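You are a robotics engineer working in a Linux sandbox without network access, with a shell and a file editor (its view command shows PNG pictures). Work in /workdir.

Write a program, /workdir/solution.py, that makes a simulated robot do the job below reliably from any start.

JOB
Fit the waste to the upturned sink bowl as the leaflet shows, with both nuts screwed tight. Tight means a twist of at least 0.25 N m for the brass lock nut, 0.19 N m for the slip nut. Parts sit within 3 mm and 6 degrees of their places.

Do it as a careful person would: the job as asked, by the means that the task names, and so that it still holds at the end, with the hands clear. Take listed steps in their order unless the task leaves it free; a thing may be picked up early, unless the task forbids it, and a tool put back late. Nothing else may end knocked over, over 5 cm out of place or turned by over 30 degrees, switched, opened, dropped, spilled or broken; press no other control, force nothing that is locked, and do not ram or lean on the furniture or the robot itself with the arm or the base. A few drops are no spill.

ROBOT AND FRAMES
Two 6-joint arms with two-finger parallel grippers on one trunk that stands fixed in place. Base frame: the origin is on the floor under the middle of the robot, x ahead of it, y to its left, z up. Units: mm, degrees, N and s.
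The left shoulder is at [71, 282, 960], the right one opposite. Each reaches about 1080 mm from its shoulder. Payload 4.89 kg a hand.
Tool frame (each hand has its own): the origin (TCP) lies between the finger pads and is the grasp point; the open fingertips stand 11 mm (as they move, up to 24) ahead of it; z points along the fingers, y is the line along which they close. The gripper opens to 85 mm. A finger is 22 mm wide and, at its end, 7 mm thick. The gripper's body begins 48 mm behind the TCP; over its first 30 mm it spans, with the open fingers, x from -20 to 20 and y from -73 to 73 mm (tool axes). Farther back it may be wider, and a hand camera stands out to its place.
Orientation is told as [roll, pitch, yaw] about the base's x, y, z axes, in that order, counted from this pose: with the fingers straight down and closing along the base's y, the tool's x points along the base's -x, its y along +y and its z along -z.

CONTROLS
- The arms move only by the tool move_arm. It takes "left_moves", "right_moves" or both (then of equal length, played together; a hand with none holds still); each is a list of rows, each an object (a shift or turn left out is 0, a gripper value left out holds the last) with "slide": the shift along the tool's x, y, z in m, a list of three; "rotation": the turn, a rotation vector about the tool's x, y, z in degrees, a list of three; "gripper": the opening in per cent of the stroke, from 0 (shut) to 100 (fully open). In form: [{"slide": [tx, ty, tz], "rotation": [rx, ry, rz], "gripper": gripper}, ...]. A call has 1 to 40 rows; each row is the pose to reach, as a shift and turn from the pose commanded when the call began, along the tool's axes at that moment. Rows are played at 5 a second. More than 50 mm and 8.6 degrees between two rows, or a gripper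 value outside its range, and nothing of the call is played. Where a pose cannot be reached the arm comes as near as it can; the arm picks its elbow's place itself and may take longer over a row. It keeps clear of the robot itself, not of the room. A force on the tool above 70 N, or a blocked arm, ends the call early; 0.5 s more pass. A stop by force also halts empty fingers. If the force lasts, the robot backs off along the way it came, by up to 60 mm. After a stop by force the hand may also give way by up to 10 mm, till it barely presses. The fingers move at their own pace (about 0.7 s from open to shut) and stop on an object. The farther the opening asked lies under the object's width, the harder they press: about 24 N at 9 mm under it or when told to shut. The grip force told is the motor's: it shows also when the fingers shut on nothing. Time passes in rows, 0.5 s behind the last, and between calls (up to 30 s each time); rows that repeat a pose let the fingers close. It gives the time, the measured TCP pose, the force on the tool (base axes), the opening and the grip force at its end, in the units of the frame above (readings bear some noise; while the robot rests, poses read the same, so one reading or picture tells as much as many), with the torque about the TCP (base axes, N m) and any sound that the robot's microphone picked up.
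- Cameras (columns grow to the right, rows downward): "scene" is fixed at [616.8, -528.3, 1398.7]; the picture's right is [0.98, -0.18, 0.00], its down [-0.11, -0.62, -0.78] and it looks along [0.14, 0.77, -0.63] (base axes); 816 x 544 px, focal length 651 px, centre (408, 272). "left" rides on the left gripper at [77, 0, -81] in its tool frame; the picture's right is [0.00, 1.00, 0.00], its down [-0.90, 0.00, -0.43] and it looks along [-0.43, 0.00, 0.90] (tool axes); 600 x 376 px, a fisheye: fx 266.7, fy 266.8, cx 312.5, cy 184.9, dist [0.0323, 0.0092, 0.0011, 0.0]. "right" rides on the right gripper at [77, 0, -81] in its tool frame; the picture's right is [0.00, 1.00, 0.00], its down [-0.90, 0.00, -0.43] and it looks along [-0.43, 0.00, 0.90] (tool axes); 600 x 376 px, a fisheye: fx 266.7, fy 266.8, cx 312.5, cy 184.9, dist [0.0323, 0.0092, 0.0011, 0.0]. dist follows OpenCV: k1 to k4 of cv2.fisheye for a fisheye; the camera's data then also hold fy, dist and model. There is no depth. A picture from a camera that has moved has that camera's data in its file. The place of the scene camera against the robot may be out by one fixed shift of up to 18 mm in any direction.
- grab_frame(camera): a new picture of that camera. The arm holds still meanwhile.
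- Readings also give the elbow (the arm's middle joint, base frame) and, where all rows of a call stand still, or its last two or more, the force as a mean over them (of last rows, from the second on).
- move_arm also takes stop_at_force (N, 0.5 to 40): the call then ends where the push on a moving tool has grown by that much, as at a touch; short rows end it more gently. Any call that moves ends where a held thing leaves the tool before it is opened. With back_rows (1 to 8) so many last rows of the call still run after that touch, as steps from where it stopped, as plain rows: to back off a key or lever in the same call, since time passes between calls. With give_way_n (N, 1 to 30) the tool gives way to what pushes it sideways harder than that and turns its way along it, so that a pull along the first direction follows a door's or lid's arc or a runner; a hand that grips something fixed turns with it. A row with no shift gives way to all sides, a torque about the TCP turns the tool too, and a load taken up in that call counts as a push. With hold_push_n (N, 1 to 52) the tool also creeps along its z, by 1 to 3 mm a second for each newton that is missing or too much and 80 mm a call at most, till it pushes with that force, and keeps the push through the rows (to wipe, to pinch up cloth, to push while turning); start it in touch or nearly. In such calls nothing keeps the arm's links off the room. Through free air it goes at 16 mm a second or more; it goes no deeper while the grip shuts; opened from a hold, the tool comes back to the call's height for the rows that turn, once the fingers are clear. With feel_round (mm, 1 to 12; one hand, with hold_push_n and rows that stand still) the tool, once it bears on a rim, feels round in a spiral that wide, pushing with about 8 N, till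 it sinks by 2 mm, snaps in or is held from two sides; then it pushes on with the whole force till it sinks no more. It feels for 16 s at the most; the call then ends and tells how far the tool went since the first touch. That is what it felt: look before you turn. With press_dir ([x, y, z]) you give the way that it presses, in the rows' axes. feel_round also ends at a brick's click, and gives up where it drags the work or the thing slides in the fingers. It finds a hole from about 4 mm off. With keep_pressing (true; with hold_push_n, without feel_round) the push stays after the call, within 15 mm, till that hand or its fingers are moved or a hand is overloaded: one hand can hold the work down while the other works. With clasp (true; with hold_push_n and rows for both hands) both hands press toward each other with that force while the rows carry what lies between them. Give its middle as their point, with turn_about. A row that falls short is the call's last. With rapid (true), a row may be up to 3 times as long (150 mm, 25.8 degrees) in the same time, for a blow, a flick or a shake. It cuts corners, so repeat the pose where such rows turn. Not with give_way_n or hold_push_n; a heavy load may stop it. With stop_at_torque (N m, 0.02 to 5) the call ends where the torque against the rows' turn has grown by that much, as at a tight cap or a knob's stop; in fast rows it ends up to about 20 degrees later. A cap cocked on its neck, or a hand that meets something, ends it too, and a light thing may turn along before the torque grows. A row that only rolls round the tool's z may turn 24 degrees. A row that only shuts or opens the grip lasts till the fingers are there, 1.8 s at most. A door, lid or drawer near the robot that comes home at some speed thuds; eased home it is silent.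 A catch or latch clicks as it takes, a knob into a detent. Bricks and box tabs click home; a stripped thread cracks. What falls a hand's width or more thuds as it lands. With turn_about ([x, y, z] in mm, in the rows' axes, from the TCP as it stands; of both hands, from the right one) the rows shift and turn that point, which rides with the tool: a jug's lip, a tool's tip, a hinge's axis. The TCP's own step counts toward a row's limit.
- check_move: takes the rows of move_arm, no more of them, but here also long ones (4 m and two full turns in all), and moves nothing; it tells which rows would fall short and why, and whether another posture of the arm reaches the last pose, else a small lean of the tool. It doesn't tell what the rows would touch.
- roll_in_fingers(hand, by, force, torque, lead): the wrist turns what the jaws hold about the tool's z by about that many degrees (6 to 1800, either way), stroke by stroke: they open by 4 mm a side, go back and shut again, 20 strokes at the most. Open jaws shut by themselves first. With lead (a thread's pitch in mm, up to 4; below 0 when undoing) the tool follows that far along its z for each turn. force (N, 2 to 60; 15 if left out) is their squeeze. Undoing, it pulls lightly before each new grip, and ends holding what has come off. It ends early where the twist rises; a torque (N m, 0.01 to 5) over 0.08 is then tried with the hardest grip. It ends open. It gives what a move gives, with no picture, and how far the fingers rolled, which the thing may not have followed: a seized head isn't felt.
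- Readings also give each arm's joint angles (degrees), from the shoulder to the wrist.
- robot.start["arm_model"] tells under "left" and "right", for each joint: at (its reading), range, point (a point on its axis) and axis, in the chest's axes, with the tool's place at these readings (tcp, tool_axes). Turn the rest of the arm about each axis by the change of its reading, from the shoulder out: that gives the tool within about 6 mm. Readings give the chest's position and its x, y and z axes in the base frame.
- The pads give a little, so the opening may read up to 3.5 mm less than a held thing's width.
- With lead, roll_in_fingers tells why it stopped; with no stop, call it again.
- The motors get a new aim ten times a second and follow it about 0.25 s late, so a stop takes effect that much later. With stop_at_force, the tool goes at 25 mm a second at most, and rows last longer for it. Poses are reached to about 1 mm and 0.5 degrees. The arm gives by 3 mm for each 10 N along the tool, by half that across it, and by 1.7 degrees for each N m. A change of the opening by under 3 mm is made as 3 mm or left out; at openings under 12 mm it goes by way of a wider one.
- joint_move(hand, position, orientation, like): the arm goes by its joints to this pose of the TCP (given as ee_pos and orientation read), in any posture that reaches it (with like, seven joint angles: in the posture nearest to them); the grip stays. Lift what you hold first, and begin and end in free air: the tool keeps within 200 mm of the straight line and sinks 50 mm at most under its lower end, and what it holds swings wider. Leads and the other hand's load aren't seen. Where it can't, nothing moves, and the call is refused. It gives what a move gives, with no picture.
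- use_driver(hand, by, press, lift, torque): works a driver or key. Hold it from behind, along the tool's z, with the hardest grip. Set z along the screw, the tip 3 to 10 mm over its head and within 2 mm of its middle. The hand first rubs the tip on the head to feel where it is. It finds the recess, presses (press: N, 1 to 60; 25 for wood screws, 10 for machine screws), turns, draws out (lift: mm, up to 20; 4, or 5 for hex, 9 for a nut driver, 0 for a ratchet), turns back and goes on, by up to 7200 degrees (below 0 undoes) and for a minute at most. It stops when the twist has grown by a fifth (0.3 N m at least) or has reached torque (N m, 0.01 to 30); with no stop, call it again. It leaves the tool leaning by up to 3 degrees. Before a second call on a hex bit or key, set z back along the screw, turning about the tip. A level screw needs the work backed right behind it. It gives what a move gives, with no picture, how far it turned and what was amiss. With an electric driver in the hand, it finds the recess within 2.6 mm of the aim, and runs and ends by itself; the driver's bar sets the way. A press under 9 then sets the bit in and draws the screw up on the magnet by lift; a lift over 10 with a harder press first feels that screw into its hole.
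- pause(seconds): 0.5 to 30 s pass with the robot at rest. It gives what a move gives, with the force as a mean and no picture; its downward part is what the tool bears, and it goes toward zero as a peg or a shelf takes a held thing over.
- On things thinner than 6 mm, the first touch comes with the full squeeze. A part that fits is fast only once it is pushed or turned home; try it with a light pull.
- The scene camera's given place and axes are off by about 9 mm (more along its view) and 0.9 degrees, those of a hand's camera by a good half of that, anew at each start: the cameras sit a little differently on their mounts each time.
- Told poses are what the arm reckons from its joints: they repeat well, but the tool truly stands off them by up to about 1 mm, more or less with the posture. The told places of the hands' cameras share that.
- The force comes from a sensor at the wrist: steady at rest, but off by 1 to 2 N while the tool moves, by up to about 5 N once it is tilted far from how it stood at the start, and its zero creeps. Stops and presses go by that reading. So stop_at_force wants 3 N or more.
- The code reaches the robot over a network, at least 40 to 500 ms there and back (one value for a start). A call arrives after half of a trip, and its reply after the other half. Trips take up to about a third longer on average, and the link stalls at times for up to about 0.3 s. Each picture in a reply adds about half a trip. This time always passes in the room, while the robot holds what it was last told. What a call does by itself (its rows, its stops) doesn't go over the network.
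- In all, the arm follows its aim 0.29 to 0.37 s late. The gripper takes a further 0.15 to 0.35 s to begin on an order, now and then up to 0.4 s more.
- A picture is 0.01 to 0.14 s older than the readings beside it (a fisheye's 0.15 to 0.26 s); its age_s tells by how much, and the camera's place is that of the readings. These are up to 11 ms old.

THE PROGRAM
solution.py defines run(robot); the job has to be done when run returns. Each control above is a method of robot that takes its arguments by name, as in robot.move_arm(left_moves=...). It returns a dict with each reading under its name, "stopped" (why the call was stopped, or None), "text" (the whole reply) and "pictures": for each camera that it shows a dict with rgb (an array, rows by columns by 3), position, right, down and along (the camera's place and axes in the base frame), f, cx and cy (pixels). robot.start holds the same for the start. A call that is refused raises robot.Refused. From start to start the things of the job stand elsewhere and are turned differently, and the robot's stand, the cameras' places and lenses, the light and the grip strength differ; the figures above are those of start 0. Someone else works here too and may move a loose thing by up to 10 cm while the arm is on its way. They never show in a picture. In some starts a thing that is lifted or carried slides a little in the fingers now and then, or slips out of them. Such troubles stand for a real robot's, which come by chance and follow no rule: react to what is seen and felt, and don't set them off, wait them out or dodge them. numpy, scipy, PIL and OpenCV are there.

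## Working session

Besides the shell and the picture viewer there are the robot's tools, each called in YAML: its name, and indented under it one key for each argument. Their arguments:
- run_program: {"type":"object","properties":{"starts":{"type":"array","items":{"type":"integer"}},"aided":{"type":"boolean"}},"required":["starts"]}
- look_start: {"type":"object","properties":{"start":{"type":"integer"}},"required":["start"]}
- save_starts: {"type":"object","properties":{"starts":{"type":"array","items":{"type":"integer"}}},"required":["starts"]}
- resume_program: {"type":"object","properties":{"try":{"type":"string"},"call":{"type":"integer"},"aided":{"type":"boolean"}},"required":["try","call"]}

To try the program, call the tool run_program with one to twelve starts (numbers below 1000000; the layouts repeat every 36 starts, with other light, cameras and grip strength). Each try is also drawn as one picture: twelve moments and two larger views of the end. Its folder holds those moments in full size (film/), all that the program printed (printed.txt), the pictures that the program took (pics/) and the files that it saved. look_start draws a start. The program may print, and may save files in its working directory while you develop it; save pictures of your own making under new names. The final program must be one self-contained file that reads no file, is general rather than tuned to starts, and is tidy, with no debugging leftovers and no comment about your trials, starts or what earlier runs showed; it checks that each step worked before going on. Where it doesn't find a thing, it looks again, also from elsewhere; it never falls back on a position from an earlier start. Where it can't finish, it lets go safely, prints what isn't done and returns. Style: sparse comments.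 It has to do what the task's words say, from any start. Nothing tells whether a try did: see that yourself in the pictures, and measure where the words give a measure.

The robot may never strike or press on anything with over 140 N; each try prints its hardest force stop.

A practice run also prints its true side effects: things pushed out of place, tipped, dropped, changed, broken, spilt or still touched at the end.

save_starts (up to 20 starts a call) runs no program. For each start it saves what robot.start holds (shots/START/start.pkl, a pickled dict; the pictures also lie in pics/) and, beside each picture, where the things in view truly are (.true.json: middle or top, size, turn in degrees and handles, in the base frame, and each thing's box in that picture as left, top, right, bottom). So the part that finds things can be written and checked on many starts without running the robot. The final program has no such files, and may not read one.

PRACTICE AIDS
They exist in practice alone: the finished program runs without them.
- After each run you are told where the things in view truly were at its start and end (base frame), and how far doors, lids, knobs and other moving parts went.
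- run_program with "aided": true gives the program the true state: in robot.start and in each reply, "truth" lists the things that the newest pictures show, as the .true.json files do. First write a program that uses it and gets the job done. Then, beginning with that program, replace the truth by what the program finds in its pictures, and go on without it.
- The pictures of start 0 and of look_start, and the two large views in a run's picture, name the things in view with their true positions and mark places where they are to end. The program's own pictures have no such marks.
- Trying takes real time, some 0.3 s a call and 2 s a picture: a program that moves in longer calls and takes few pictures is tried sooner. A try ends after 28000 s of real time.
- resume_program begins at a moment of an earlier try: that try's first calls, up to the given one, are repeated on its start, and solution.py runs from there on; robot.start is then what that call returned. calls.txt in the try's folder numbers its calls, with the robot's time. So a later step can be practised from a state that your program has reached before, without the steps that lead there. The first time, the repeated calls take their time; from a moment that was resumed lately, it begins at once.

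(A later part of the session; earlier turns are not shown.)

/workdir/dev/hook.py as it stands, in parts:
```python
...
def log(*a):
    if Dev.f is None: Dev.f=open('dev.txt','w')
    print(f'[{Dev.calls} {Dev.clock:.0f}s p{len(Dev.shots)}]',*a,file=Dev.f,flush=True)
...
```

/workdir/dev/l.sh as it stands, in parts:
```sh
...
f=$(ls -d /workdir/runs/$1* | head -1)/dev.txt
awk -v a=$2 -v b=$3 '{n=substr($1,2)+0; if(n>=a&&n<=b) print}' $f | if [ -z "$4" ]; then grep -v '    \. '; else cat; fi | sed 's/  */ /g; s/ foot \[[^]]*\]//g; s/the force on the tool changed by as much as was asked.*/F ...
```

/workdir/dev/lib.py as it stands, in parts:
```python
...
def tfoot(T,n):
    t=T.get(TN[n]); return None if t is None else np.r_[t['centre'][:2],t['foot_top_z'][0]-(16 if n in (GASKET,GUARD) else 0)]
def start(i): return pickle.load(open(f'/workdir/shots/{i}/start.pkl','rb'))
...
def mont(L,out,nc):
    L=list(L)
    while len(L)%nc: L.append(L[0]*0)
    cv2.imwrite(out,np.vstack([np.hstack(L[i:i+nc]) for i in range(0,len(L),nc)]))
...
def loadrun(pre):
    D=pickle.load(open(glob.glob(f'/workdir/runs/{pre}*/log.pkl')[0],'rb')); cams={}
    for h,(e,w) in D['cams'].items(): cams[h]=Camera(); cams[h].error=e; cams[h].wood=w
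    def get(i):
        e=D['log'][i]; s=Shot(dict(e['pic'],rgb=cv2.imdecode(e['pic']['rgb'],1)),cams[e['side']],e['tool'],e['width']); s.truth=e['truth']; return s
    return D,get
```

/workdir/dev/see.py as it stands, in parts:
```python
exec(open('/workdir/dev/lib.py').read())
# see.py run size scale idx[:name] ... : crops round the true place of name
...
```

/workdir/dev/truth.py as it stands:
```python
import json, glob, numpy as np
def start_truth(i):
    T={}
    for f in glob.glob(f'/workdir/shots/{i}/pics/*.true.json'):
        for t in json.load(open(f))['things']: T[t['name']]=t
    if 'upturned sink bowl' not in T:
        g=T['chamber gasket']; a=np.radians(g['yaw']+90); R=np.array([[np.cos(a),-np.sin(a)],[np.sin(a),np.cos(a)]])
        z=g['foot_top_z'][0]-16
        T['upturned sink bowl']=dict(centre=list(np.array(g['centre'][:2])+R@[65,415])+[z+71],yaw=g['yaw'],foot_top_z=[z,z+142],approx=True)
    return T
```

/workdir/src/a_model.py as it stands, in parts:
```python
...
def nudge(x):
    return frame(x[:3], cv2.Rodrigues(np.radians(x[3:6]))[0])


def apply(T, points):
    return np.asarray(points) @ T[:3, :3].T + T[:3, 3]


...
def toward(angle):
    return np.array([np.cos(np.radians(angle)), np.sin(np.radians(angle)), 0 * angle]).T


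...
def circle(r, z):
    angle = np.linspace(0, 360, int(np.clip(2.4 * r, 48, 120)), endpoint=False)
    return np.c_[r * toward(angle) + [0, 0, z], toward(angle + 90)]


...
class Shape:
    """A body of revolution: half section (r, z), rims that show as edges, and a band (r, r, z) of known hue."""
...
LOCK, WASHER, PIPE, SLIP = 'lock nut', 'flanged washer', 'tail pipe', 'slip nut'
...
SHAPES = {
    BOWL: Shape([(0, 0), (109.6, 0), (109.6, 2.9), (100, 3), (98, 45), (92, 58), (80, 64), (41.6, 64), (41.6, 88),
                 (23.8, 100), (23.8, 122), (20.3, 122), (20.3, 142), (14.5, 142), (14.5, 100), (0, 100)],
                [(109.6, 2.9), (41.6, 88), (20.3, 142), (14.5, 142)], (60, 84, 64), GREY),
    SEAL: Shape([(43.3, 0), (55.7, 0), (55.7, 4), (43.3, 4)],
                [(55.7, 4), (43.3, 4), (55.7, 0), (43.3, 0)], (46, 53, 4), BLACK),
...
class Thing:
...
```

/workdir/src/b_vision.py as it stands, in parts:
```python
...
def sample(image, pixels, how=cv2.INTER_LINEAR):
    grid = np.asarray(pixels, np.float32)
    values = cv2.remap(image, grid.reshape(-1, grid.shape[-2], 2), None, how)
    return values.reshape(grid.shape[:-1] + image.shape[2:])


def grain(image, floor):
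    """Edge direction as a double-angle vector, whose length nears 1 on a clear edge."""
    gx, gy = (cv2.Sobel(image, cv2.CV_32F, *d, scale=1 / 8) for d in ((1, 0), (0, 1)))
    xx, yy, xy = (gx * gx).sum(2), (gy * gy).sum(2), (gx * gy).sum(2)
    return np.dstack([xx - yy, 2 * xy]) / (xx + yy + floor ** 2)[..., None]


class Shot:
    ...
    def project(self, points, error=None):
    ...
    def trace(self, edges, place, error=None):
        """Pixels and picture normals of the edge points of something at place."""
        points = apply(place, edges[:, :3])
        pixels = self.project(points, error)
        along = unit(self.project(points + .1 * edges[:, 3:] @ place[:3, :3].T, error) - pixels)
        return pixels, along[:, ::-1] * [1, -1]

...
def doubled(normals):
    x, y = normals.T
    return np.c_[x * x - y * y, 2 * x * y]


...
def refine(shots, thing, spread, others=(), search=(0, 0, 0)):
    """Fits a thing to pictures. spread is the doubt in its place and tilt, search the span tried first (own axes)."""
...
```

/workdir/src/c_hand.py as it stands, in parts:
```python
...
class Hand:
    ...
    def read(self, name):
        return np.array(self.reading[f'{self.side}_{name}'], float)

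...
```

```bash
cd /workdir && for r in 016_start2 016_start33 016_start3; do echo == $r; grep -B4 -A2 SETBACK runs/$r/dev.txt | sed 's/  */ /g; s/ foot \[[^]]*\]//g; s/the force on the tool changed by as much as was asked.*/FSTOP/' | cut -c1-220; done
```

```text
== 016_start2
[136 371s p35] . l 3 [726.2, -176.3, 755.7] [0.0, 0.0, -60.8] F [-0.06, -0.1, 0.91] T [-0.02, -0.04, 0.0] w 56.0 
[137 373s p35] . l 5 [726.1, -176.3, 785.6] [0.0, 0.0, -60.8] F [-0.17, -0.3, -0.03] T [0.07, 0.06, -0.01] w 56.0 
[137 373s p35] > place ['lock nut']
[138 376s p35] . l 23 [726.2, -176.4, 898.5] [0.0, -0.1, -60.8] F [0.0, -0.1, 0.2] T [-0.02, 0.0, -0.02] w 0.0 stopped in row 7 (left hand): the held thing left the tool; the commanded pose is now the 
[138 376s p35] < place SETBACK the part slipped out of the fingers
[139 378s p35] . l 3 [726.1, -176.4, 898.8] [0.0, -0.1, -60.8] F [-0.17, -0.2, 0.55] T [0.01, -0.02, -0.01] w 73.2 
[140 380s p35] . l 4 [726.4, -176.1, 928.9] [0.2, -1.2, -60.8] F [-0.2, -0.12, 0.56] T [0.01, -0.06, -0.01] w 73.2 
--
[260 683s p58] . l 10 {'stop_at_force': 4} [781.9, -97.4, 796.2] [0.0, -0.1, -35.5] F [0.19, -0.21, 1.2] T [0.0, 0.04, -0.01] w 46.4 
[261 683s p59] note tail pipe q0.88 tilt 0.0 | err [0.4 1. 0.6] true z 734 tilt 0 yaw 139;
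[262 686s p59] . l 3 [781.9, -97.4, 796.3] [0.0, -0.1, -35.5] F [0.27, -0.13, 1.37] T [-0.02, 0.03, -0.01] w 32.0 
[263 688s p59] . l 5 [781.9, -97.3, 826.3] [0.0, -0.1, -35.5] F [0.08, -0.12, 0.54] T [-0.03, -0.01, -0.03] w 0.0 stopped in row 5 (left hand): the held thing left the tool; the commanded pose is now the 
[263 688s p59] < pick SETBACK the part slipped out of the fingers
[264 691s p59] . l 3 [781.9, -97.3, 826.1] [0.0, -0.1, -35.5] F [0.11, -0.2, 0.66] T [0.0, 0.02, -0.02] w 45.6 
[265 693s p59] . l 4 [781.8, -97.4, 856.7] [0.0, -0.1, -35.5] F [0.23, -0.18, 0.88] T [0.02, 0.06, -0.02] w 45.6 
== 016_start33
[204 493s p45] . l 3 [872.1, -83.8, 771.8] [-0.1, -12.3, -31.8] F [0.25, -0.03, -0.03] T [-0.01, 0.1, 0.04] w 27.3 
[205 495s p45] . l 5 [871.9, -83.9, 801.5] [-0.1, -12.3, -31.8] F [0.4, -0.21, -0.67] T [-0.01, 0.06, 0.02] w 27.3 
[205 495s p45] > place ['flanged washer']
[206 496s p45] . l 21 [871.8, -83.9, 893.8] [0.0, -14.1, -31.8] F [0.4, 0.0, -0.5] T [-0.01, 0.08, 0.01] w 0.0 stopped in row 5 (left hand): the held thing left the tool; the commanded pose is now the 
[206 496s p45] < place SETBACK the part slipped out of the fingers
[207 498s p45] . l 3 [871.7, -83.8, 893.8] [0.1, -14.1, -31.8] F [0.46, 0.16, -0.52] T [-0.05, 0.11, 0.0] w 41.6 
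[208 500s p45] . l 4 [871.6, -83.7, 924.3] [0.1, -14.1, -31.8] F [-0.2, -0.23, -0.37] T [0.0, -0.06, 0.03] w 41.6 
== 016_start3
[73 198s p18] . r 3 [885.2, 1.2, 865.0] [5.5, 2.7, -91.2] F [-0.31, 0.06, -0.27] T [0.0, -0.07, -0.03] w 0.0 
[74 200s p18] . r 5 [885.5, 1.3, 862.6] [5.5, 2.7, -91.2] F [0.17, -0.15, 1.34] T [0.0, -0.01, -0.01] w 0.0 
[75 201s p18] . r 3 [885.5, 1.2, 862.5] [5.2, 2.6, -90.6] F [-0.57, 1.11, 5.3] T [0.01, 0.02, -0.03] w 0.0 
[76 203s p18] . r 3 [885.4, 1.4, 862.4] [5.6, 2.2, -91.1] F [-0.09, 1.24, 7.77] T [-0.02, 0.03, -0.01] w 0.0 
[76 203s p18] < press_ring SETBACK the right arm falls short
[77 205s p18] . r 6 [876.6, -3.9, 930.7] [5.4, 2.1, -91.1] F [-0.04, 0.31, -0.29] T [-0.04, 0.04, -0.03] w 0.0 
[78 206s p18] . r 3 [876.5, -3.0, 934.3] [5.9, 2.4, -91.6] F [0.8, -0.16, -0.75] T [0.04, 0.07, -0.02] w 0.0 
--
[154 390s p29] > place ['fibre ring']
[155 395s p29] . l 19 [906.8, -10.2, 931.9] [0.3, -11.3, -30.2] F [-0.71, -0.23, -0.1] T [0.05, -0.04, 0.0] w 14.0 
[156 396s p29] . l 3 [906.5, -9.0, 931.1] [0.3, -11.2, -30.2] F [-0.7, -0.1, -0.5] T [0.02, -0.11, 0.02] w 14.0 REACH
[157 397s p29] . l 3 [906.6, -9.1, 931.3] [0.3, -11.3, -30.2] F [-1.1, -0.2, -0.6] T [0.04, -0.16, 0.03] w 14.0 REACH
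[157 397s p29] < place SETBACK the left arm falls short
[158 402s p29] . l 20 [955.0, 183.3, 808.8] [0.1, -8.7, -7.9] F [-0.42, -0.56, -0.18] T [0.11, -0.08, 0.04] w 14.0 
[159 404s p29] . l 7 {'stop_at_force': 4} [955.1, 183.7, 784.8] [0.0, -8.8, -7.9] F [0.23, 0.0, 1.43] T [-0.06, -0.04, 0.0] w 14.0 
```

View /workdir/runs/016_start2/film.png

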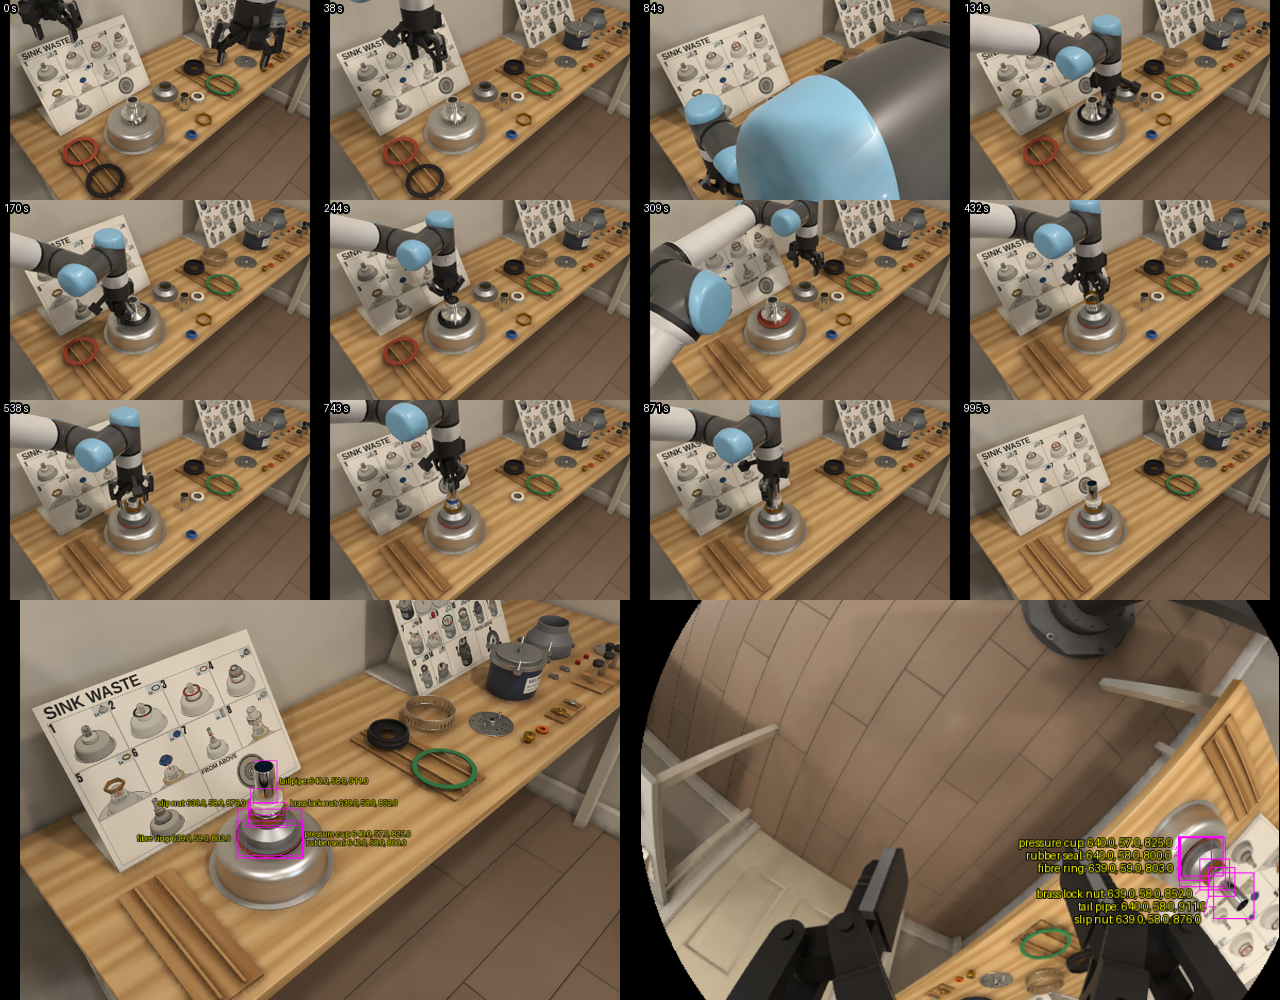

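```bash
cd /workdir && for r in 016_start24 016_start2 016_start33 016_start3; do echo == $r; awk "/> place \['slip nut/{f=1} f" runs/$r/dev.txt | awk '/> screw/{s=1} /> tighten/{s=0} !s || /stop_at_torque/' | sed 's/  */ /g; s/ foot \[[^]]*\]//g; s/the force on the tool changed by as much as was asked.*/FSTOP/' | awk '/> tighten/{t=1} /< tighten/{t=0; print ""} t&&/ \. /{match($0,/T \[[^]]*\]/); split(substr($0,RSTART,RLENGTH),a," "); printf "%s ",a[4]; next} /note sl|note sink/{next} / \. /&&!/stop_at/{next} {print}' | cut -c1-170; done
```

```text
== 016_start24
[258 683s p59] > place ['slip nut']
[260 690s p60] held slip nut q0.71 tilt 0.2 | err [-1.4 -0.6 2.4] true z 960 tilt 0 yaw -116 in tool [-0.33 -0.1 23.11]
[262 697s p60] . r 17 {'stop_at_force': 3.5} [785.2, -25.8, 949.7] [0.2, 0.2, 28.2] F [-0.2, 0.2, -0.1] T [-0.01, -0.01, -0.01] w 53.2 stopped in row 15 (right hand): FST
[262 697s p60] note 194.8150956588962
[264 699s p61] held slip nut q0.72 tilt 2.9 | err [-1.7 -0.5 2. ] true z 950 tilt 3 yaw -116 in tool [ 0.01 -0.03 23.22]
[266 706s p61] . r 17 {'stop_at_force': 3.5} [783.8, -25.6, 945.2] [-0.1, -2.6, 28.2] F [0.1, 0.01, 0.83] T [0.01, 0.06, 0.0] w 53.2 
[267 709s p61] . r 12 {'stop_at_force': 3.5} [783.9, -25.6, 898.1] [-0.1, -2.6, 28.2] F [-0.28, -0.07, 0.7] T [0.03, -0.02, 0.0] w 53.2 
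[267 709s p61] note 143.1341775311413
[273 721s p63] < locate_bowl sink bowl q0.61 tilt 0.0 | err [-0.8 0.3 34.6] true z 730 tilt 0 yaw -96
[273 721s p63] < inspect slip nut q0.62 tilt 0.5 | err [-1.6 0.9 1.2] true z 870 tilt 0 yaw -117
[277 737s p63] . r 18 {'stop_at_torque': 0.15} [785.6, -23.9, 894.7] [0.2, 0.3, -31.8] F [-0.7, 3.1, 3.3] T [0.08, -0.05, 0.04] w 52.8 
[281 751s p63] . r 18 {'stop_at_torque': 0.15} [785.1, -23.6, 895.3] [-0.1, 0.2, -31.6] F [-0.7, 3.2, 3.0] T [0.05, -0.03, 0.04] w 52.8 
[285 766s p63] . r 18 {'stop_at_torque': 0.15} [785.4, -24.1, 894.7] [0.0, 0.3, -31.7] F [-0.4, 3.4, 3.0] T [0.04, 0.02, 0.03] w 52.8 
[289 780s p63] . r 18 {'stop_at_torque': 0.15} [785.0, -24.0, 894.9] [0.0, 0.1, -31.6] F [-0.9, 3.5, 3.3] T [-0.01, -0.03, 0.04] w 52.8 
[293 794s p63] . r 18 {'stop_at_torque': 0.15} [785.2, -23.8, 894.9] [0.1, 0.2, -31.5] F [-3.4, 0.5, 3.0] T [0.26, -0.15, 0.03] w 52.8 
[297 808s p63] . r 18 {'stop_at_torque': 0.15} [785.4, -24.1, 894.9] [0.2, 0.1, -31.7] F [-1.4, 2.8, 3.0] T [0.06, 0.04, 0.05] w 52.4 
[301 823s p63] . r 18 {'stop_at_torque': 0.15} [785.8, -24.4, 894.8] [0.1, 0.1, -31.9] F [-0.5, 3.1, 3.5] T [0.06, -0.04, 0.04] w 52.4 
[305 837s p63] . r 18 {'stop_at_torque': 0.15} [785.2, -23.9, 895.1] [0.1, 0.0, -31.5] F [-3.3, 1.1, 3.4] T [0.01, -0.11, 0.04] w 52.4 
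[309 851s p63] . r 18 {'stop_at_torque': 0.15} [785.6, -24.6, 895.2] [0.2, 0.1, -11.3] F [0.1, 0.5, 1.2] T [0.04, 0.03, -0.2] w 52.4 stopped in row 16 (right hand): the t
[309 851s p63] > tighten ['slip nut']
-0.19] 0.22] 0.25] 0.3] 0.33] 0.34] 
[315 860s p63] < tighten True
[316 862s p63] < screw True
[322 873s p65] < locate_bowl sink bowl q0.61 tilt 0.0 | err [-0.2 -0.1 34.8] true z 730 tilt 0 yaw -96
[322 873s p65] < inspect slip nut q0.68 tilt 2.6 | err [-1.2 0.3 3.8] true z 864 tilt 0 yaw -111
[326 886s p65] . r 18 {'stop_at_torque': 0.15} [786.0, -24.9, 898.6] [0.0, 0.2, 87.0] F [0.0, 0.1, 1.5] T [0.06, 0.06, -0.19] w 50.4 stopped in row 3 (right hand): the to
[326 886s p65] > tighten ['slip nut']
-0.05] 0.56] 0.52] 0.48] 
[330 892s p65] < tighten True
[331 894s p65] < screw True
[337 905s p67] < locate_bowl sink bowl q0.61 tilt 0.0 | err [-0.3 -0. 34.7] true z 730 tilt 0 yaw -97
[337 905s p67] < inspect slip nut q0.69 tilt 2.9 | err [-1.2 0.2 3.3] true z 864 tilt 0 yaw -118
[341 920s p67] . r 18 {'stop_at_torque': 0.15} [785.8, -25.5, 897.9] [0.2, 0.0, 88.0] F [-2.6, -0.5, 5.5] T [-0.01, -0.12, -0.11] w 49.3 stopped in row 3 (right hand): th
[341 920s p67] > tighten ['slip nut']
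-0.19] 0.66] 0.69] 0.61] 
[345 926s p67] < tighten True
[346 929s p67] < screw True
[351 938s p69] < locate_bowl sink bowl q0.59 tilt 0.0 | err [-0.2 0.3 34.7] true z 730 tilt 0 yaw -101
[351 938s p69] < inspect slip nut q0.66 tilt 1.6 | err [-0.7 0.8 2.5] true z 864 tilt 0 yaw -122
[353 946s p69] real 1034 cpu 37
== 016_start2
[314 799s p76] > place ['slip nut']
[316 806s p77] held slip nut q0.77 tilt 0.1 | err [-0.7 0.1 1.4] true z 961 tilt 0 yaw -28 in tool [ 0.29 -0.02 22.07]
[318 813s p77] . r 17 {'stop_at_force': 3.5} [639.1, 59.4, 945.1] [0.1, 0.2, 39.9] F [-0.21, -0.23, 0.36] T [0.03, -0.03, 0.01] w 53.6 
[319 816s p77] . r 12 {'stop_at_force': 3.5} [639.0, 58.6, 897.8] [0.1, 0.2, 39.9] F [0.54, 0.13, 0.23] T [0.03, -0.04, -0.02] w 52.4 stopped in row 12 (right hand): FSTO
[319 816s p77] note 142.5615164968383
[327 836s p79] < locate_bowl sink bowl q0.64 tilt 0.0 | err [ 0.7 -0.1 33.3] true z 734 tilt 0 yaw -37
[327 836s p79] < inspect slip nut q0.60 tilt 2.1 | err [-0.4 0.1 0.4] true z 874 tilt 0 yaw -21
[331 854s p79] . l 18 {'stop_at_torque': 0.15} [639.4, 58.8, 896.5] [0.1, 0.0, -92.2] F [-4.4, 0.6, 3.8] T [-0.01, -0.26, 0.06] w 53.6 
[335 869s p79] . l 18 {'stop_at_torque': 0.15} [639.4, 58.8, 897.2] [-0.1, -0.1, -91.9] F [-2.2, -2.6, 4.2] T [-0.04, -0.01, 0.05] w 53.6 
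[339 883s p79] . l 18 {'stop_at_torque': 0.15} [639.4, 58.7, 896.5] [0.0, 0.0, -92.0] F [-0.8, -0.6, 3.7] T [0.06, -0.03, 0.04] w 53.6 
[343 897s p79] . l 18 {'stop_at_torque': 0.15} [639.5, 58.6, 897.2] [0.1, 0.2, -92.0] F [-1.3, 0.5, 3.6] T [-0.02, -0.24, 0.04] w 53.6 
[347 911s p79] . l 18 {'stop_at_torque': 0.15} [639.4, 58.7, 896.8] [0.2, -0.1, -91.9] F [-0.1, -2.5, 3.8] T [-0.04, -0.03, 0.04] w 53.6 
[351 925s p79] . l 18 {'stop_at_torque': 0.15} [639.5, 58.9, 896.8] [-0.1, 0.1, -91.9] F [-0.1, -0.6, 4.2] T [0.06, 0.03, 0.04] w 53.6 
[355 939s p79] . l 18 {'stop_at_torque': 0.15} [639.5, 58.9, 896.7] [0.1, 0.1, -91.7] F [-0.4, -0.2, 3.8] T [0.07, 0.03, 0.05] w 53.6 
[359 953s p79] . l 18 {'stop_at_torque': 0.15} [639.4, 58.8, 896.7] [0.0, 0.1, -91.8] F [-0.7, 0.3, 3.8] T [0.0, -0.2, 0.04] w 53.6 
[363 966s p79] . l 18 {'stop_at_torque': 0.15} [639.6, 58.9, 897.2] [0.1, 0.1, -72.0] F [-0.2, -0.1, 1.3] T [0.01, -0.04, -0.18] w 53.6 stopped in row 16 (left hand): the
[363 966s p79] > tighten ['slip nut']
-0.17] 0.23] 0.25] 0.29] 0.32] 0.33] 
[369 976s p79] < tighten True
[370 978s p79] < screw True
[376 990s p81] < locate_bowl sink bowl q0.61 tilt 0.0 | err [ 0.9 0.2 33.3] true z 734 tilt 0 yaw -38
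[376 990s p81] < inspect slip nut q0.69 tilt 0.7 | err [ 0.7 0.4 -2.6] true z 867 tilt 0 yaw -14
[377 995s p81] real 1015 cpu 39
== 016_start33
[273 623s p66] > place ['slip nut']
[275 630s p67] held slip nut q0.86 tilt 0.2 | err [-0.7 -0.3 0.4] true z 965 tilt 0 yaw 116 in tool [ 0.54 -0.02 24.51]
[277 636s p67] . l 17 {'stop_at_force': 3.5} [885.0, 125.0, 951.5] [-0.2, -6.3, -20.0] F [0.2, -0.31, 0.4] T [0.01, -0.03, 0.04] w 53.9 
[278 639s p67] . l 12 {'stop_at_force': 3.5} [884.6, 125.0, 904.5] [-0.2, -6.3, -20.0] F [0.05, -0.47, 0.4] T [0.03, 0.06, 0.03] w 53.9 
[278 639s p67] note 143.4220962844323
[284 649s p69] < locate_bowl sink bowl q0.63 tilt 0.0 | err [-0.2 -0.8 33.6] true z 735 tilt 0 yaw -83
[284 649s p69] < inspect slip nut q0.67 tilt 1.1 | err [-0.4 -0.6 0.8] true z 875 tilt 0 yaw 114
[288 663s p69] . l 18 {'stop_at_torque': 0.15} [888.1, 125.0, 899.1] [-0.1, 0.1, -79.9] F [1.3, 1.4, 3.4] T [0.11, 0.06, 0.06] w 53.9 
[292 678s p69] . l 18 {'stop_at_torque': 0.15} [888.1, 124.9, 898.6] [0.0, 0.1, -79.7] F [1.2, 1.4, 3.4] T [0.1, 0.05, 0.07] w 53.9 
[296 691s p69] . l 18 {'stop_at_torque': 0.15} [888.1, 124.7, 899.2] [0.2, 0.1, -79.6] F [1.1, 1.5, 3.4] T [0.08, 0.06, 0.07] w 53.9 
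[300 704s p69] . l 18 {'stop_at_torque': 0.15} [888.1, 124.6, 899.1] [-0.1, 0.0, -79.9] F [0.8, 1.8, 3.5] T [0.03, 0.02, 0.06] w 53.9 
[304 717s p69] . l 18 {'stop_at_torque': 0.15} [888.0, 124.8, 899.1] [0.2, -0.1, -79.8] F [0.7, 1.5, 4.6] T [0.03, 0.06, 0.05] w 53.9 
[308 732s p69] . l 18 {'stop_at_torque': 0.15} [888.3, 124.4, 898.9] [-0.2, -0.2, -79.7] F [0.8, -1.0, 3.5] T [0.1, 0.04, 0.06] w 53.9 
[312 745s p69] . l 18 {'stop_at_torque': 0.15} [888.2, 124.3, 898.5] [-0.1, -0.1, -79.8] F [0.5, -1.3, 3.2] T [0.16, -0.01, 0.06] w 53.9 
[316 759s p69] . l 18 {'stop_at_torque': 0.15} [888.0, 124.4, 899.0] [0.1, -0.3, -79.8] F [0.6, -0.6, 3.2] T [0.04, 0.06, 0.07] w 53.9 
[320 771s p69] . l 18 {'stop_at_torque': 0.15} [888.1, 124.5, 899.3] [0.0, -0.2, -61.0] F [0.4, -0.2, 1.5] T [0.04, 0.0, -0.15] w 53.9 stopped in row 16 (left hand): the 
[320 771s p69] > tighten ['slip nut']
-0.14] 0.25] 0.27] 0.31] 0.35] 0.35] 
[326 779s p69] < tighten True
[327 781s p69] < screw True
[333 790s p71] < locate_bowl sink bowl q0.62 tilt 0.0 | err [-0.4 -0.8 33.4] true z 735 tilt 0 yaw -83
[333 790s p71] < inspect slip nut q0.72 tilt 0.9 | err [-1.3 -0.1 0.2] true z 868 tilt 0 yaw 121
[335 797s p71] real 859 cpu 37
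== 016_start3
[398 898s p77] > place ['slip nut']
[400 904s p78] held slip nut q0.71 tilt 0.3 | err [ 0.1 0.6 -0.5] true z 977 tilt 0 yaw -72 in tool [ 1.39 0.08 23.6 ]
[402 910s p78] . r 17 {'stop_at_force': 3.5} [884.6, -56.5, 960.9] [0.0, -9.3, 23.5] F [0.41, -0.05, 0.39] T [-0.01, 0.06, -0.02] w 53.2 
[403 914s p78] . r 12 {'stop_at_force': 3.5} [884.9, -56.4, 913.6] [0.0, -9.3, 23.5] F [-0.21, 0.06, 0.42] T [-0.01, -0.03, -0.02] w 53.2 
[403 914s p78] note 142.38091631677707
[409 924s p80] < locate_bowl sink bowl q0.61 tilt 0.0 | err [ 0.7 0.1 32.9] true z 748 tilt 0 yaw -96
[409 924s p80] < inspect slip nut q0.54 tilt 4.1 | err [-0.8 0.9 -1.3] true z 888 tilt 0 yaw -75
[413 938s p80] . r 10 {'stop_at_torque': 0.15} [885.7, -55.2, 913.6] [-0.1, -9.1, -6.1] F [1.4, -0.6, 3.2] T [0.02, 0.11, 0.01] w 53.6 
[417 948s p80] . r 10 {'stop_at_torque': 0.15} [885.4, -55.3, 913.6] [0.0, -9.2, -6.2] F [0.0, -0.4, 2.7] T [0.0, -0.07, 0.0] w 53.6 
[421 957s p80] . r 10 {'stop_at_torque': 0.15} [886.1, -55.4, 913.8] [-0.1, -9.2, -6.4] F [1.5, -3.2, 2.5] T [0.1, -0.02, 0.03] w 53.6 
[425 967s p80] . r 10 {'stop_at_torque': 0.15} [885.8, -55.2, 913.7] [-0.2, -9.2, -6.4] F [0.8, 0.0, 2.7] T [-0.05, -0.01, 0.01] w 53.6 
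[429 977s p80] . r 10 {'stop_at_torque': 0.15} [886.1, -55.5, 913.6] [-0.1, -9.2, -6.4] F [1.7, -2.7, 2.3] T [-0.02, 0.05, 0.0] w 53.6 
[433 986s p80] . r 10 {'stop_at_torque': 0.15} [886.5, -55.4, 913.7] [0.1, -9.2, -6.4] F [1.2, -3.5, 2.2] T [0.09, 0.01, 0.04] w 53.6 
[437 996s p80] . r 10 {'stop_at_torque': 0.15} [886.0, -55.3, 913.7] [-0.2, -9.2, -6.3] F [1.8, -1.1, 3.7] T [-0.06, 0.06, 0.0] w 53.6 
[441 1006s p80] . r 10 {'stop_at_torque': 0.15} [885.9, -55.3, 913.6] [-0.2, -9.2, -6.1] F [1.2, -0.4, 2.6] T [0.01, 0.06, 0.0] w 53.6 
[445 1016s p80] . r 10 {'stop_at_torque': 0.15} [885.9, -55.4, 913.6] [0.0, -9.3, -6.2] F [0.8, -2.6, 1.7] T [0.0, -0.08, 0.01] w 53.6 
[449 1026s p80] . r 10 {'stop_at_torque': 0.15} [886.2, -55.3, 914.0] [0.0, -9.2, -6.3] F [1.8, -3.4, 3.1] T [0.09, 0.04, 0.01] w 53.6 
[453 1036s p80] . r 10 {'stop_at_torque': 0.15} [886.3, -55.6, 914.2] [-0.3, -9.3, -6.2] F [1.9, -2.3, 3.2] T [0.01, -0.05, 0.02] w 53.6 
[457 1047s p80] . r 10 {'stop_at_torque': 0.15} [886.0, -55.5, 913.5] [-0.2, -9.1, -6.1] F [1.9, -0.8, 2.4] T [0.04, 0.09, 0.02] w 53.6 
[461 1056s p80] . r 10 {'stop_at_torque': 0.15} [886.5, -55.4, 913.8] [-0.2, -9.2, -6.3] F [1.9, -2.8, 1.9] T [0.04, -0.02, 0.01] w 53.6 
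[465 1066s p80] . r 10 {'stop_at_torque': 0.15} [886.4, -55.5, 913.7] [-0.2, -9.3, -6.3] F [1.9, -2.4, 1.9] T [-0.03, -0.01, 0.0] w 53.6 
[469 1076s p80] . r 10 {'stop_at_torque': 0.15} [885.9, -54.8, 914.8] [-0.6, -9.6, -5.9] F [1.2, -0.2, 4.1] T [-0.26, 0.06, 0.02] w 52.4 
[473 1086s p80] . r 10 {'stop_at_torque': 0.15} [886.4, -54.9, 914.5] [-0.7, -9.6, -6.4] F [1.1, 0.9, 3.6] T [-0.4, -0.02, 0.01] w 52.4 
[477 1097s p80] . r 10 {'stop_at_torque': 0.15} [887.0, -55.3, 914.8] [-0.3, -8.9, -6.1] F [1.1, 0.2, 4.2] T [-0.3, 0.08, 0.01] w 51.9 
[481 1107s p80] . r 10 {'stop_at_torque': 0.15} [886.3, -55.6, 913.7] [-0.3, -9.2, 7.6] F [0.1, -0.1, 0.7] T [-0.05, 0.0, -0.21] w 52.4 stopped in row 9 (right hand): the
[481 1107s p80] > tighten ['slip nut']
-0.22] 0.17] 0.2] 0.24] 0.26] 0.28] 0.3] 0.3] 0.16] 
[490 1119s p80] < tighten True
[491 1121s p80] < screw True
[496 1129s p82] < locate_bowl sink bowl q0.60 tilt 0.0 | err [ 1. 0.8 32.6] true z 748 tilt 0 yaw -96
[496 1129s p82] < inspect slip nut q0.57 tilt 4.7 | err [ 0.3 0. -3.2] true z 881 tilt 0 yaw -74
[500 1139s p82] . r 10 {'stop_at_torque': 0.15} [888.6, -57.8, 916.8] [-0.2, -8.9, 51.8] F [-1.2, -0.7, 2.0] T [-0.17, 0.02, -0.36] w 49.6 stopped in row 3 (right hand): 
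[500 1139s p82] > tighten ['slip nut']
-0.37] 0.25] 0.29] 0.4] 0.4] 
[505 1146s p82] < tighten True
[506 1148s p82] < screw True
[512 1157s p84] < locate_bowl sink bowl q0.59 tilt 0.0 | err [ 0.6 0.2 32.6] true z 748 tilt 0 yaw -96
[512 1157s p84] < inspect slip nut q0.57 tilt 0.6 | err [-1.2 0.1 -0.5] true z 881 tilt 0 yaw -74
[514 1164s p84] real 1223 cpu 42
```

```bash
cd /workdir && cat > dev/t1.py <<'E'
exec(open('/workdir/dev/lib.py').read())
L=[]
for run,idx in (('016_start24',[56,57,58,60,61,63]),('016_start3',[74,75,76,77,78,80])):
    D,get=loadrun(run+'/../'+run if 0 else run) if run!='016_start3' else loadrun('016_start3/../016_start[3]/../016_start3/.'[:10]+'/')
    for i in idx:
        s=get(i); c=s.project(np.array(s.truth[SLIP]['centre']))
        im=(255*(s.lens['rgb'][:,:,::-1]/255.)**1.3).astype(np.uint8)
        im=cv2.getRectSubPix(np.ascontiguousarray(im),(150,150),tuple(map(float,c)))
        L.append(cv2.resize(im[::-1,::-1],None,fx=2,fy=2,interpolation=cv2.INTER_CUBIC))
mont(L,'v/a.jpg',6)
E
python - <<'E'
p='/workdir/dev/lib.py'; s=open(p).read()
s=s.replace("glob.glob(f'/workdir/runs/{pre}*/log.pkl')[0]","sorted(glob.glob(f'/workdir/runs/{pre}*/log.pkl'),key=len)[0]")
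open(p,'w').write(s)
p='/workdir/dev/t1.py'; s=open(p).read()
import re
s=re.sub(r"D,get=loadrun.*","D,get=loadrun(run)",s); open(p,'w').write(s)
E
python dev/t1.py
```

```text
(no output)
```

View /workdir/v/a.jpg

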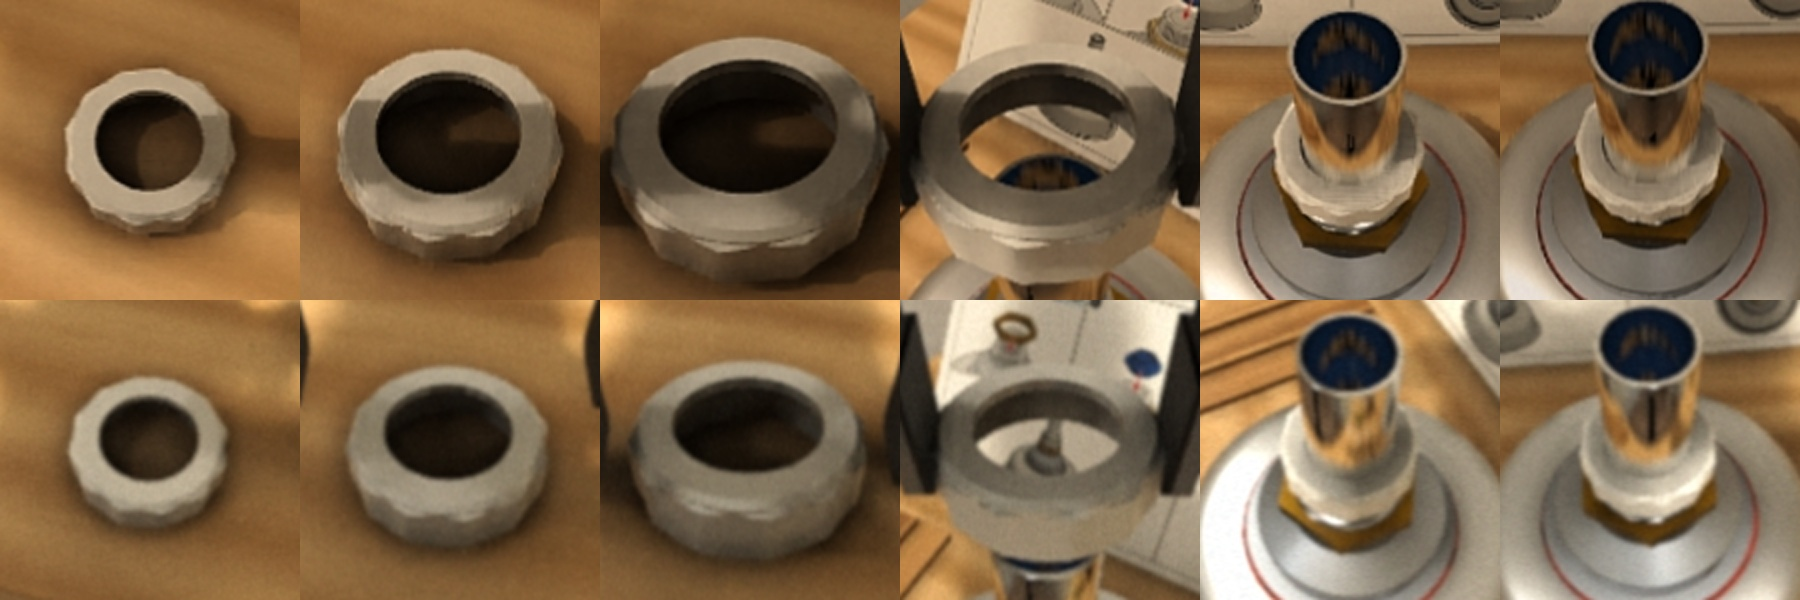

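```bash
cd /workdir && cat > dev/t2.py <<'E'
exec(open('/workdir/dev/lib.py').read())
def poly(r,z,n):
    return np.array([np.r_[r*toward(a)+s*r*np.tan(np.pi/n)*toward(a+90)+[0,0,z],toward(a+90)] for a in np.arange(90,450,360/n) for s in np.linspace(-.8,.8,72//n)])
SHAPES['hole']=Shape(SHAPES[SLIP].section,[(16.4,17)])
views=[]
for run in ('016_start24','016_start2/','016_start33','016_start3'):
    D,get=loadrun(run.rstrip('/'))
    grp=[]
    for i,e in enumerate(D['log']):
        t=e['truth'].get(SLIP)
        if t and t['foot_top_z'][0]<760 and norm(e['tool'][:3,3]-t['centre'])<110: grp.append(get(i))
    t=grp[-1].truth[SLIP]; grp=[s for s in grp if s.truth[SLIP]['centre']==t['centre']][-3:]
    th=Thing('hole',nudge([*t['centre'][:2],D['bowl'][2,3],0,0,t['yaw']]))
    th=refine(grp,th,(2,2,2,0,0),search=(3,3,0)); print(run,len(grp),th.foot,t['centre'],t['foot_top_z'],th.quality,D['bowl'][2,3])
    views+=[(s,th) for s in grp]
rs=np.arange(14,29,.1); zs=np.arange(-1,19,.1); ims=[]
for kind in (0,12):
    M=np.zeros((len(zs),len(rs)))
    base=circle(20,0) if not kind else poly(20,0,12)
    for s,th in views:
        g=grain(s.logs,.08)
        P=base[None,None,:,:3]*(rs/20)[None,:,None,None]+zs[:,None,None,None]*np.array([0,0,1.])
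        nn=doubled(s.trace(base,th.frame)[1])
        for k in range(len(zs)): M[k]+=(sample(g,s.project(apply(th.frame,P[k])))*nn).sum(2).mean(1)
    M/=len(views)
    from scipy.ndimage import maximum_filter
    pk=np.argwhere((M==maximum_filter(M,9))&(M>.12)); print(kind,[(round(rs[j],1),round(zs[i],1),round(M[i,j],2)) for i,j in pk].__repr__().replace('np.float64',''))
    ims.append(cv2.resize(np.clip(M[::-1]*450,0,255).astype(np.uint8),None,fx=2,fy=2))
cv2.imwrite('v/a.jpg',np.hstack(ims))
E
python dev/t2.py
```

```text
016_start24 3 [ 635.42 -267.99  732.04] [636.0, -268.0, 739.0] [730.0, 747.0] 1.0 730.6972058952979
016_start2/ 3 [ 838.51 -147.33  735.78] [839.0, -147.0, 742.0] [734.0, 751.0] 0.9915927911739129 733.2914637302326
016_start33 3 [ 779.76 -171.34  735.51] [781.0, -171.0, 743.0] [735.0, 752.0] 0.9997997116460154 734.3993250116713
016_start3 3 [ 726.95 -332.57  747.8 ] [727.0, -333.0, 756.0] [748.0, 765.0] 1.0 746.5710829120063
0 [((19.1), (-0.5), (0.17)), ((27.6), (-0.0), (0.31)), ((18.4), (0.4), (0.17)), ((21.4), (0.5), (0.3)), ((20.4), (1.8), (0.29)), ((26.2), (1.8), (0.44)), ((17.0), (1.9), (0.17)), ((28.6), (2.0), (0.32)), ((26.6), (3.6), (0.43)), ((18.6), (4.4), (0.24)), ((15.7), (4.6), (0.17)), ((17.1), (6.1), (0.19)), ((22.9), (6.8), (0.33)), ((21.4), (8.7), (0.32)), ((20.1), (9.9), (0.33)), ((26.3), (14.4), (0.67)), ((15.8), (15.2), (0.83)), ((16.5), (17.0), (0.95)), ((23.8), (17.2), (0.51))]
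12 [((19.5), (-0.9), (0.17)), ((27.5), (-0.5), (0.29)), ((18.3), (0.4), (0.16)), ((21.2), (0.6), (0.29)), ((28.4), (1.9), (0.31)), ((16.7), (2.0), (0.16)), ((25.9), (2.2), (0.46)), ((26.3), (3.7), (0.45)), ((18.4), (4.2), (0.23)), ((16.8), (5.6), (0.19)), ((17.6), (6.1), (0.19)), ((22.8), (7.3), (0.32)), ((14.0), (9.2), (0.28)), ((19.9), (10.0), (0.32)), ((25.9), (14.6), (0.73)), ((15.7), (15.1), (0.79)), ((16.3), (17.0), (0.9)), ((23.6), (17.2), (0.48))]
```

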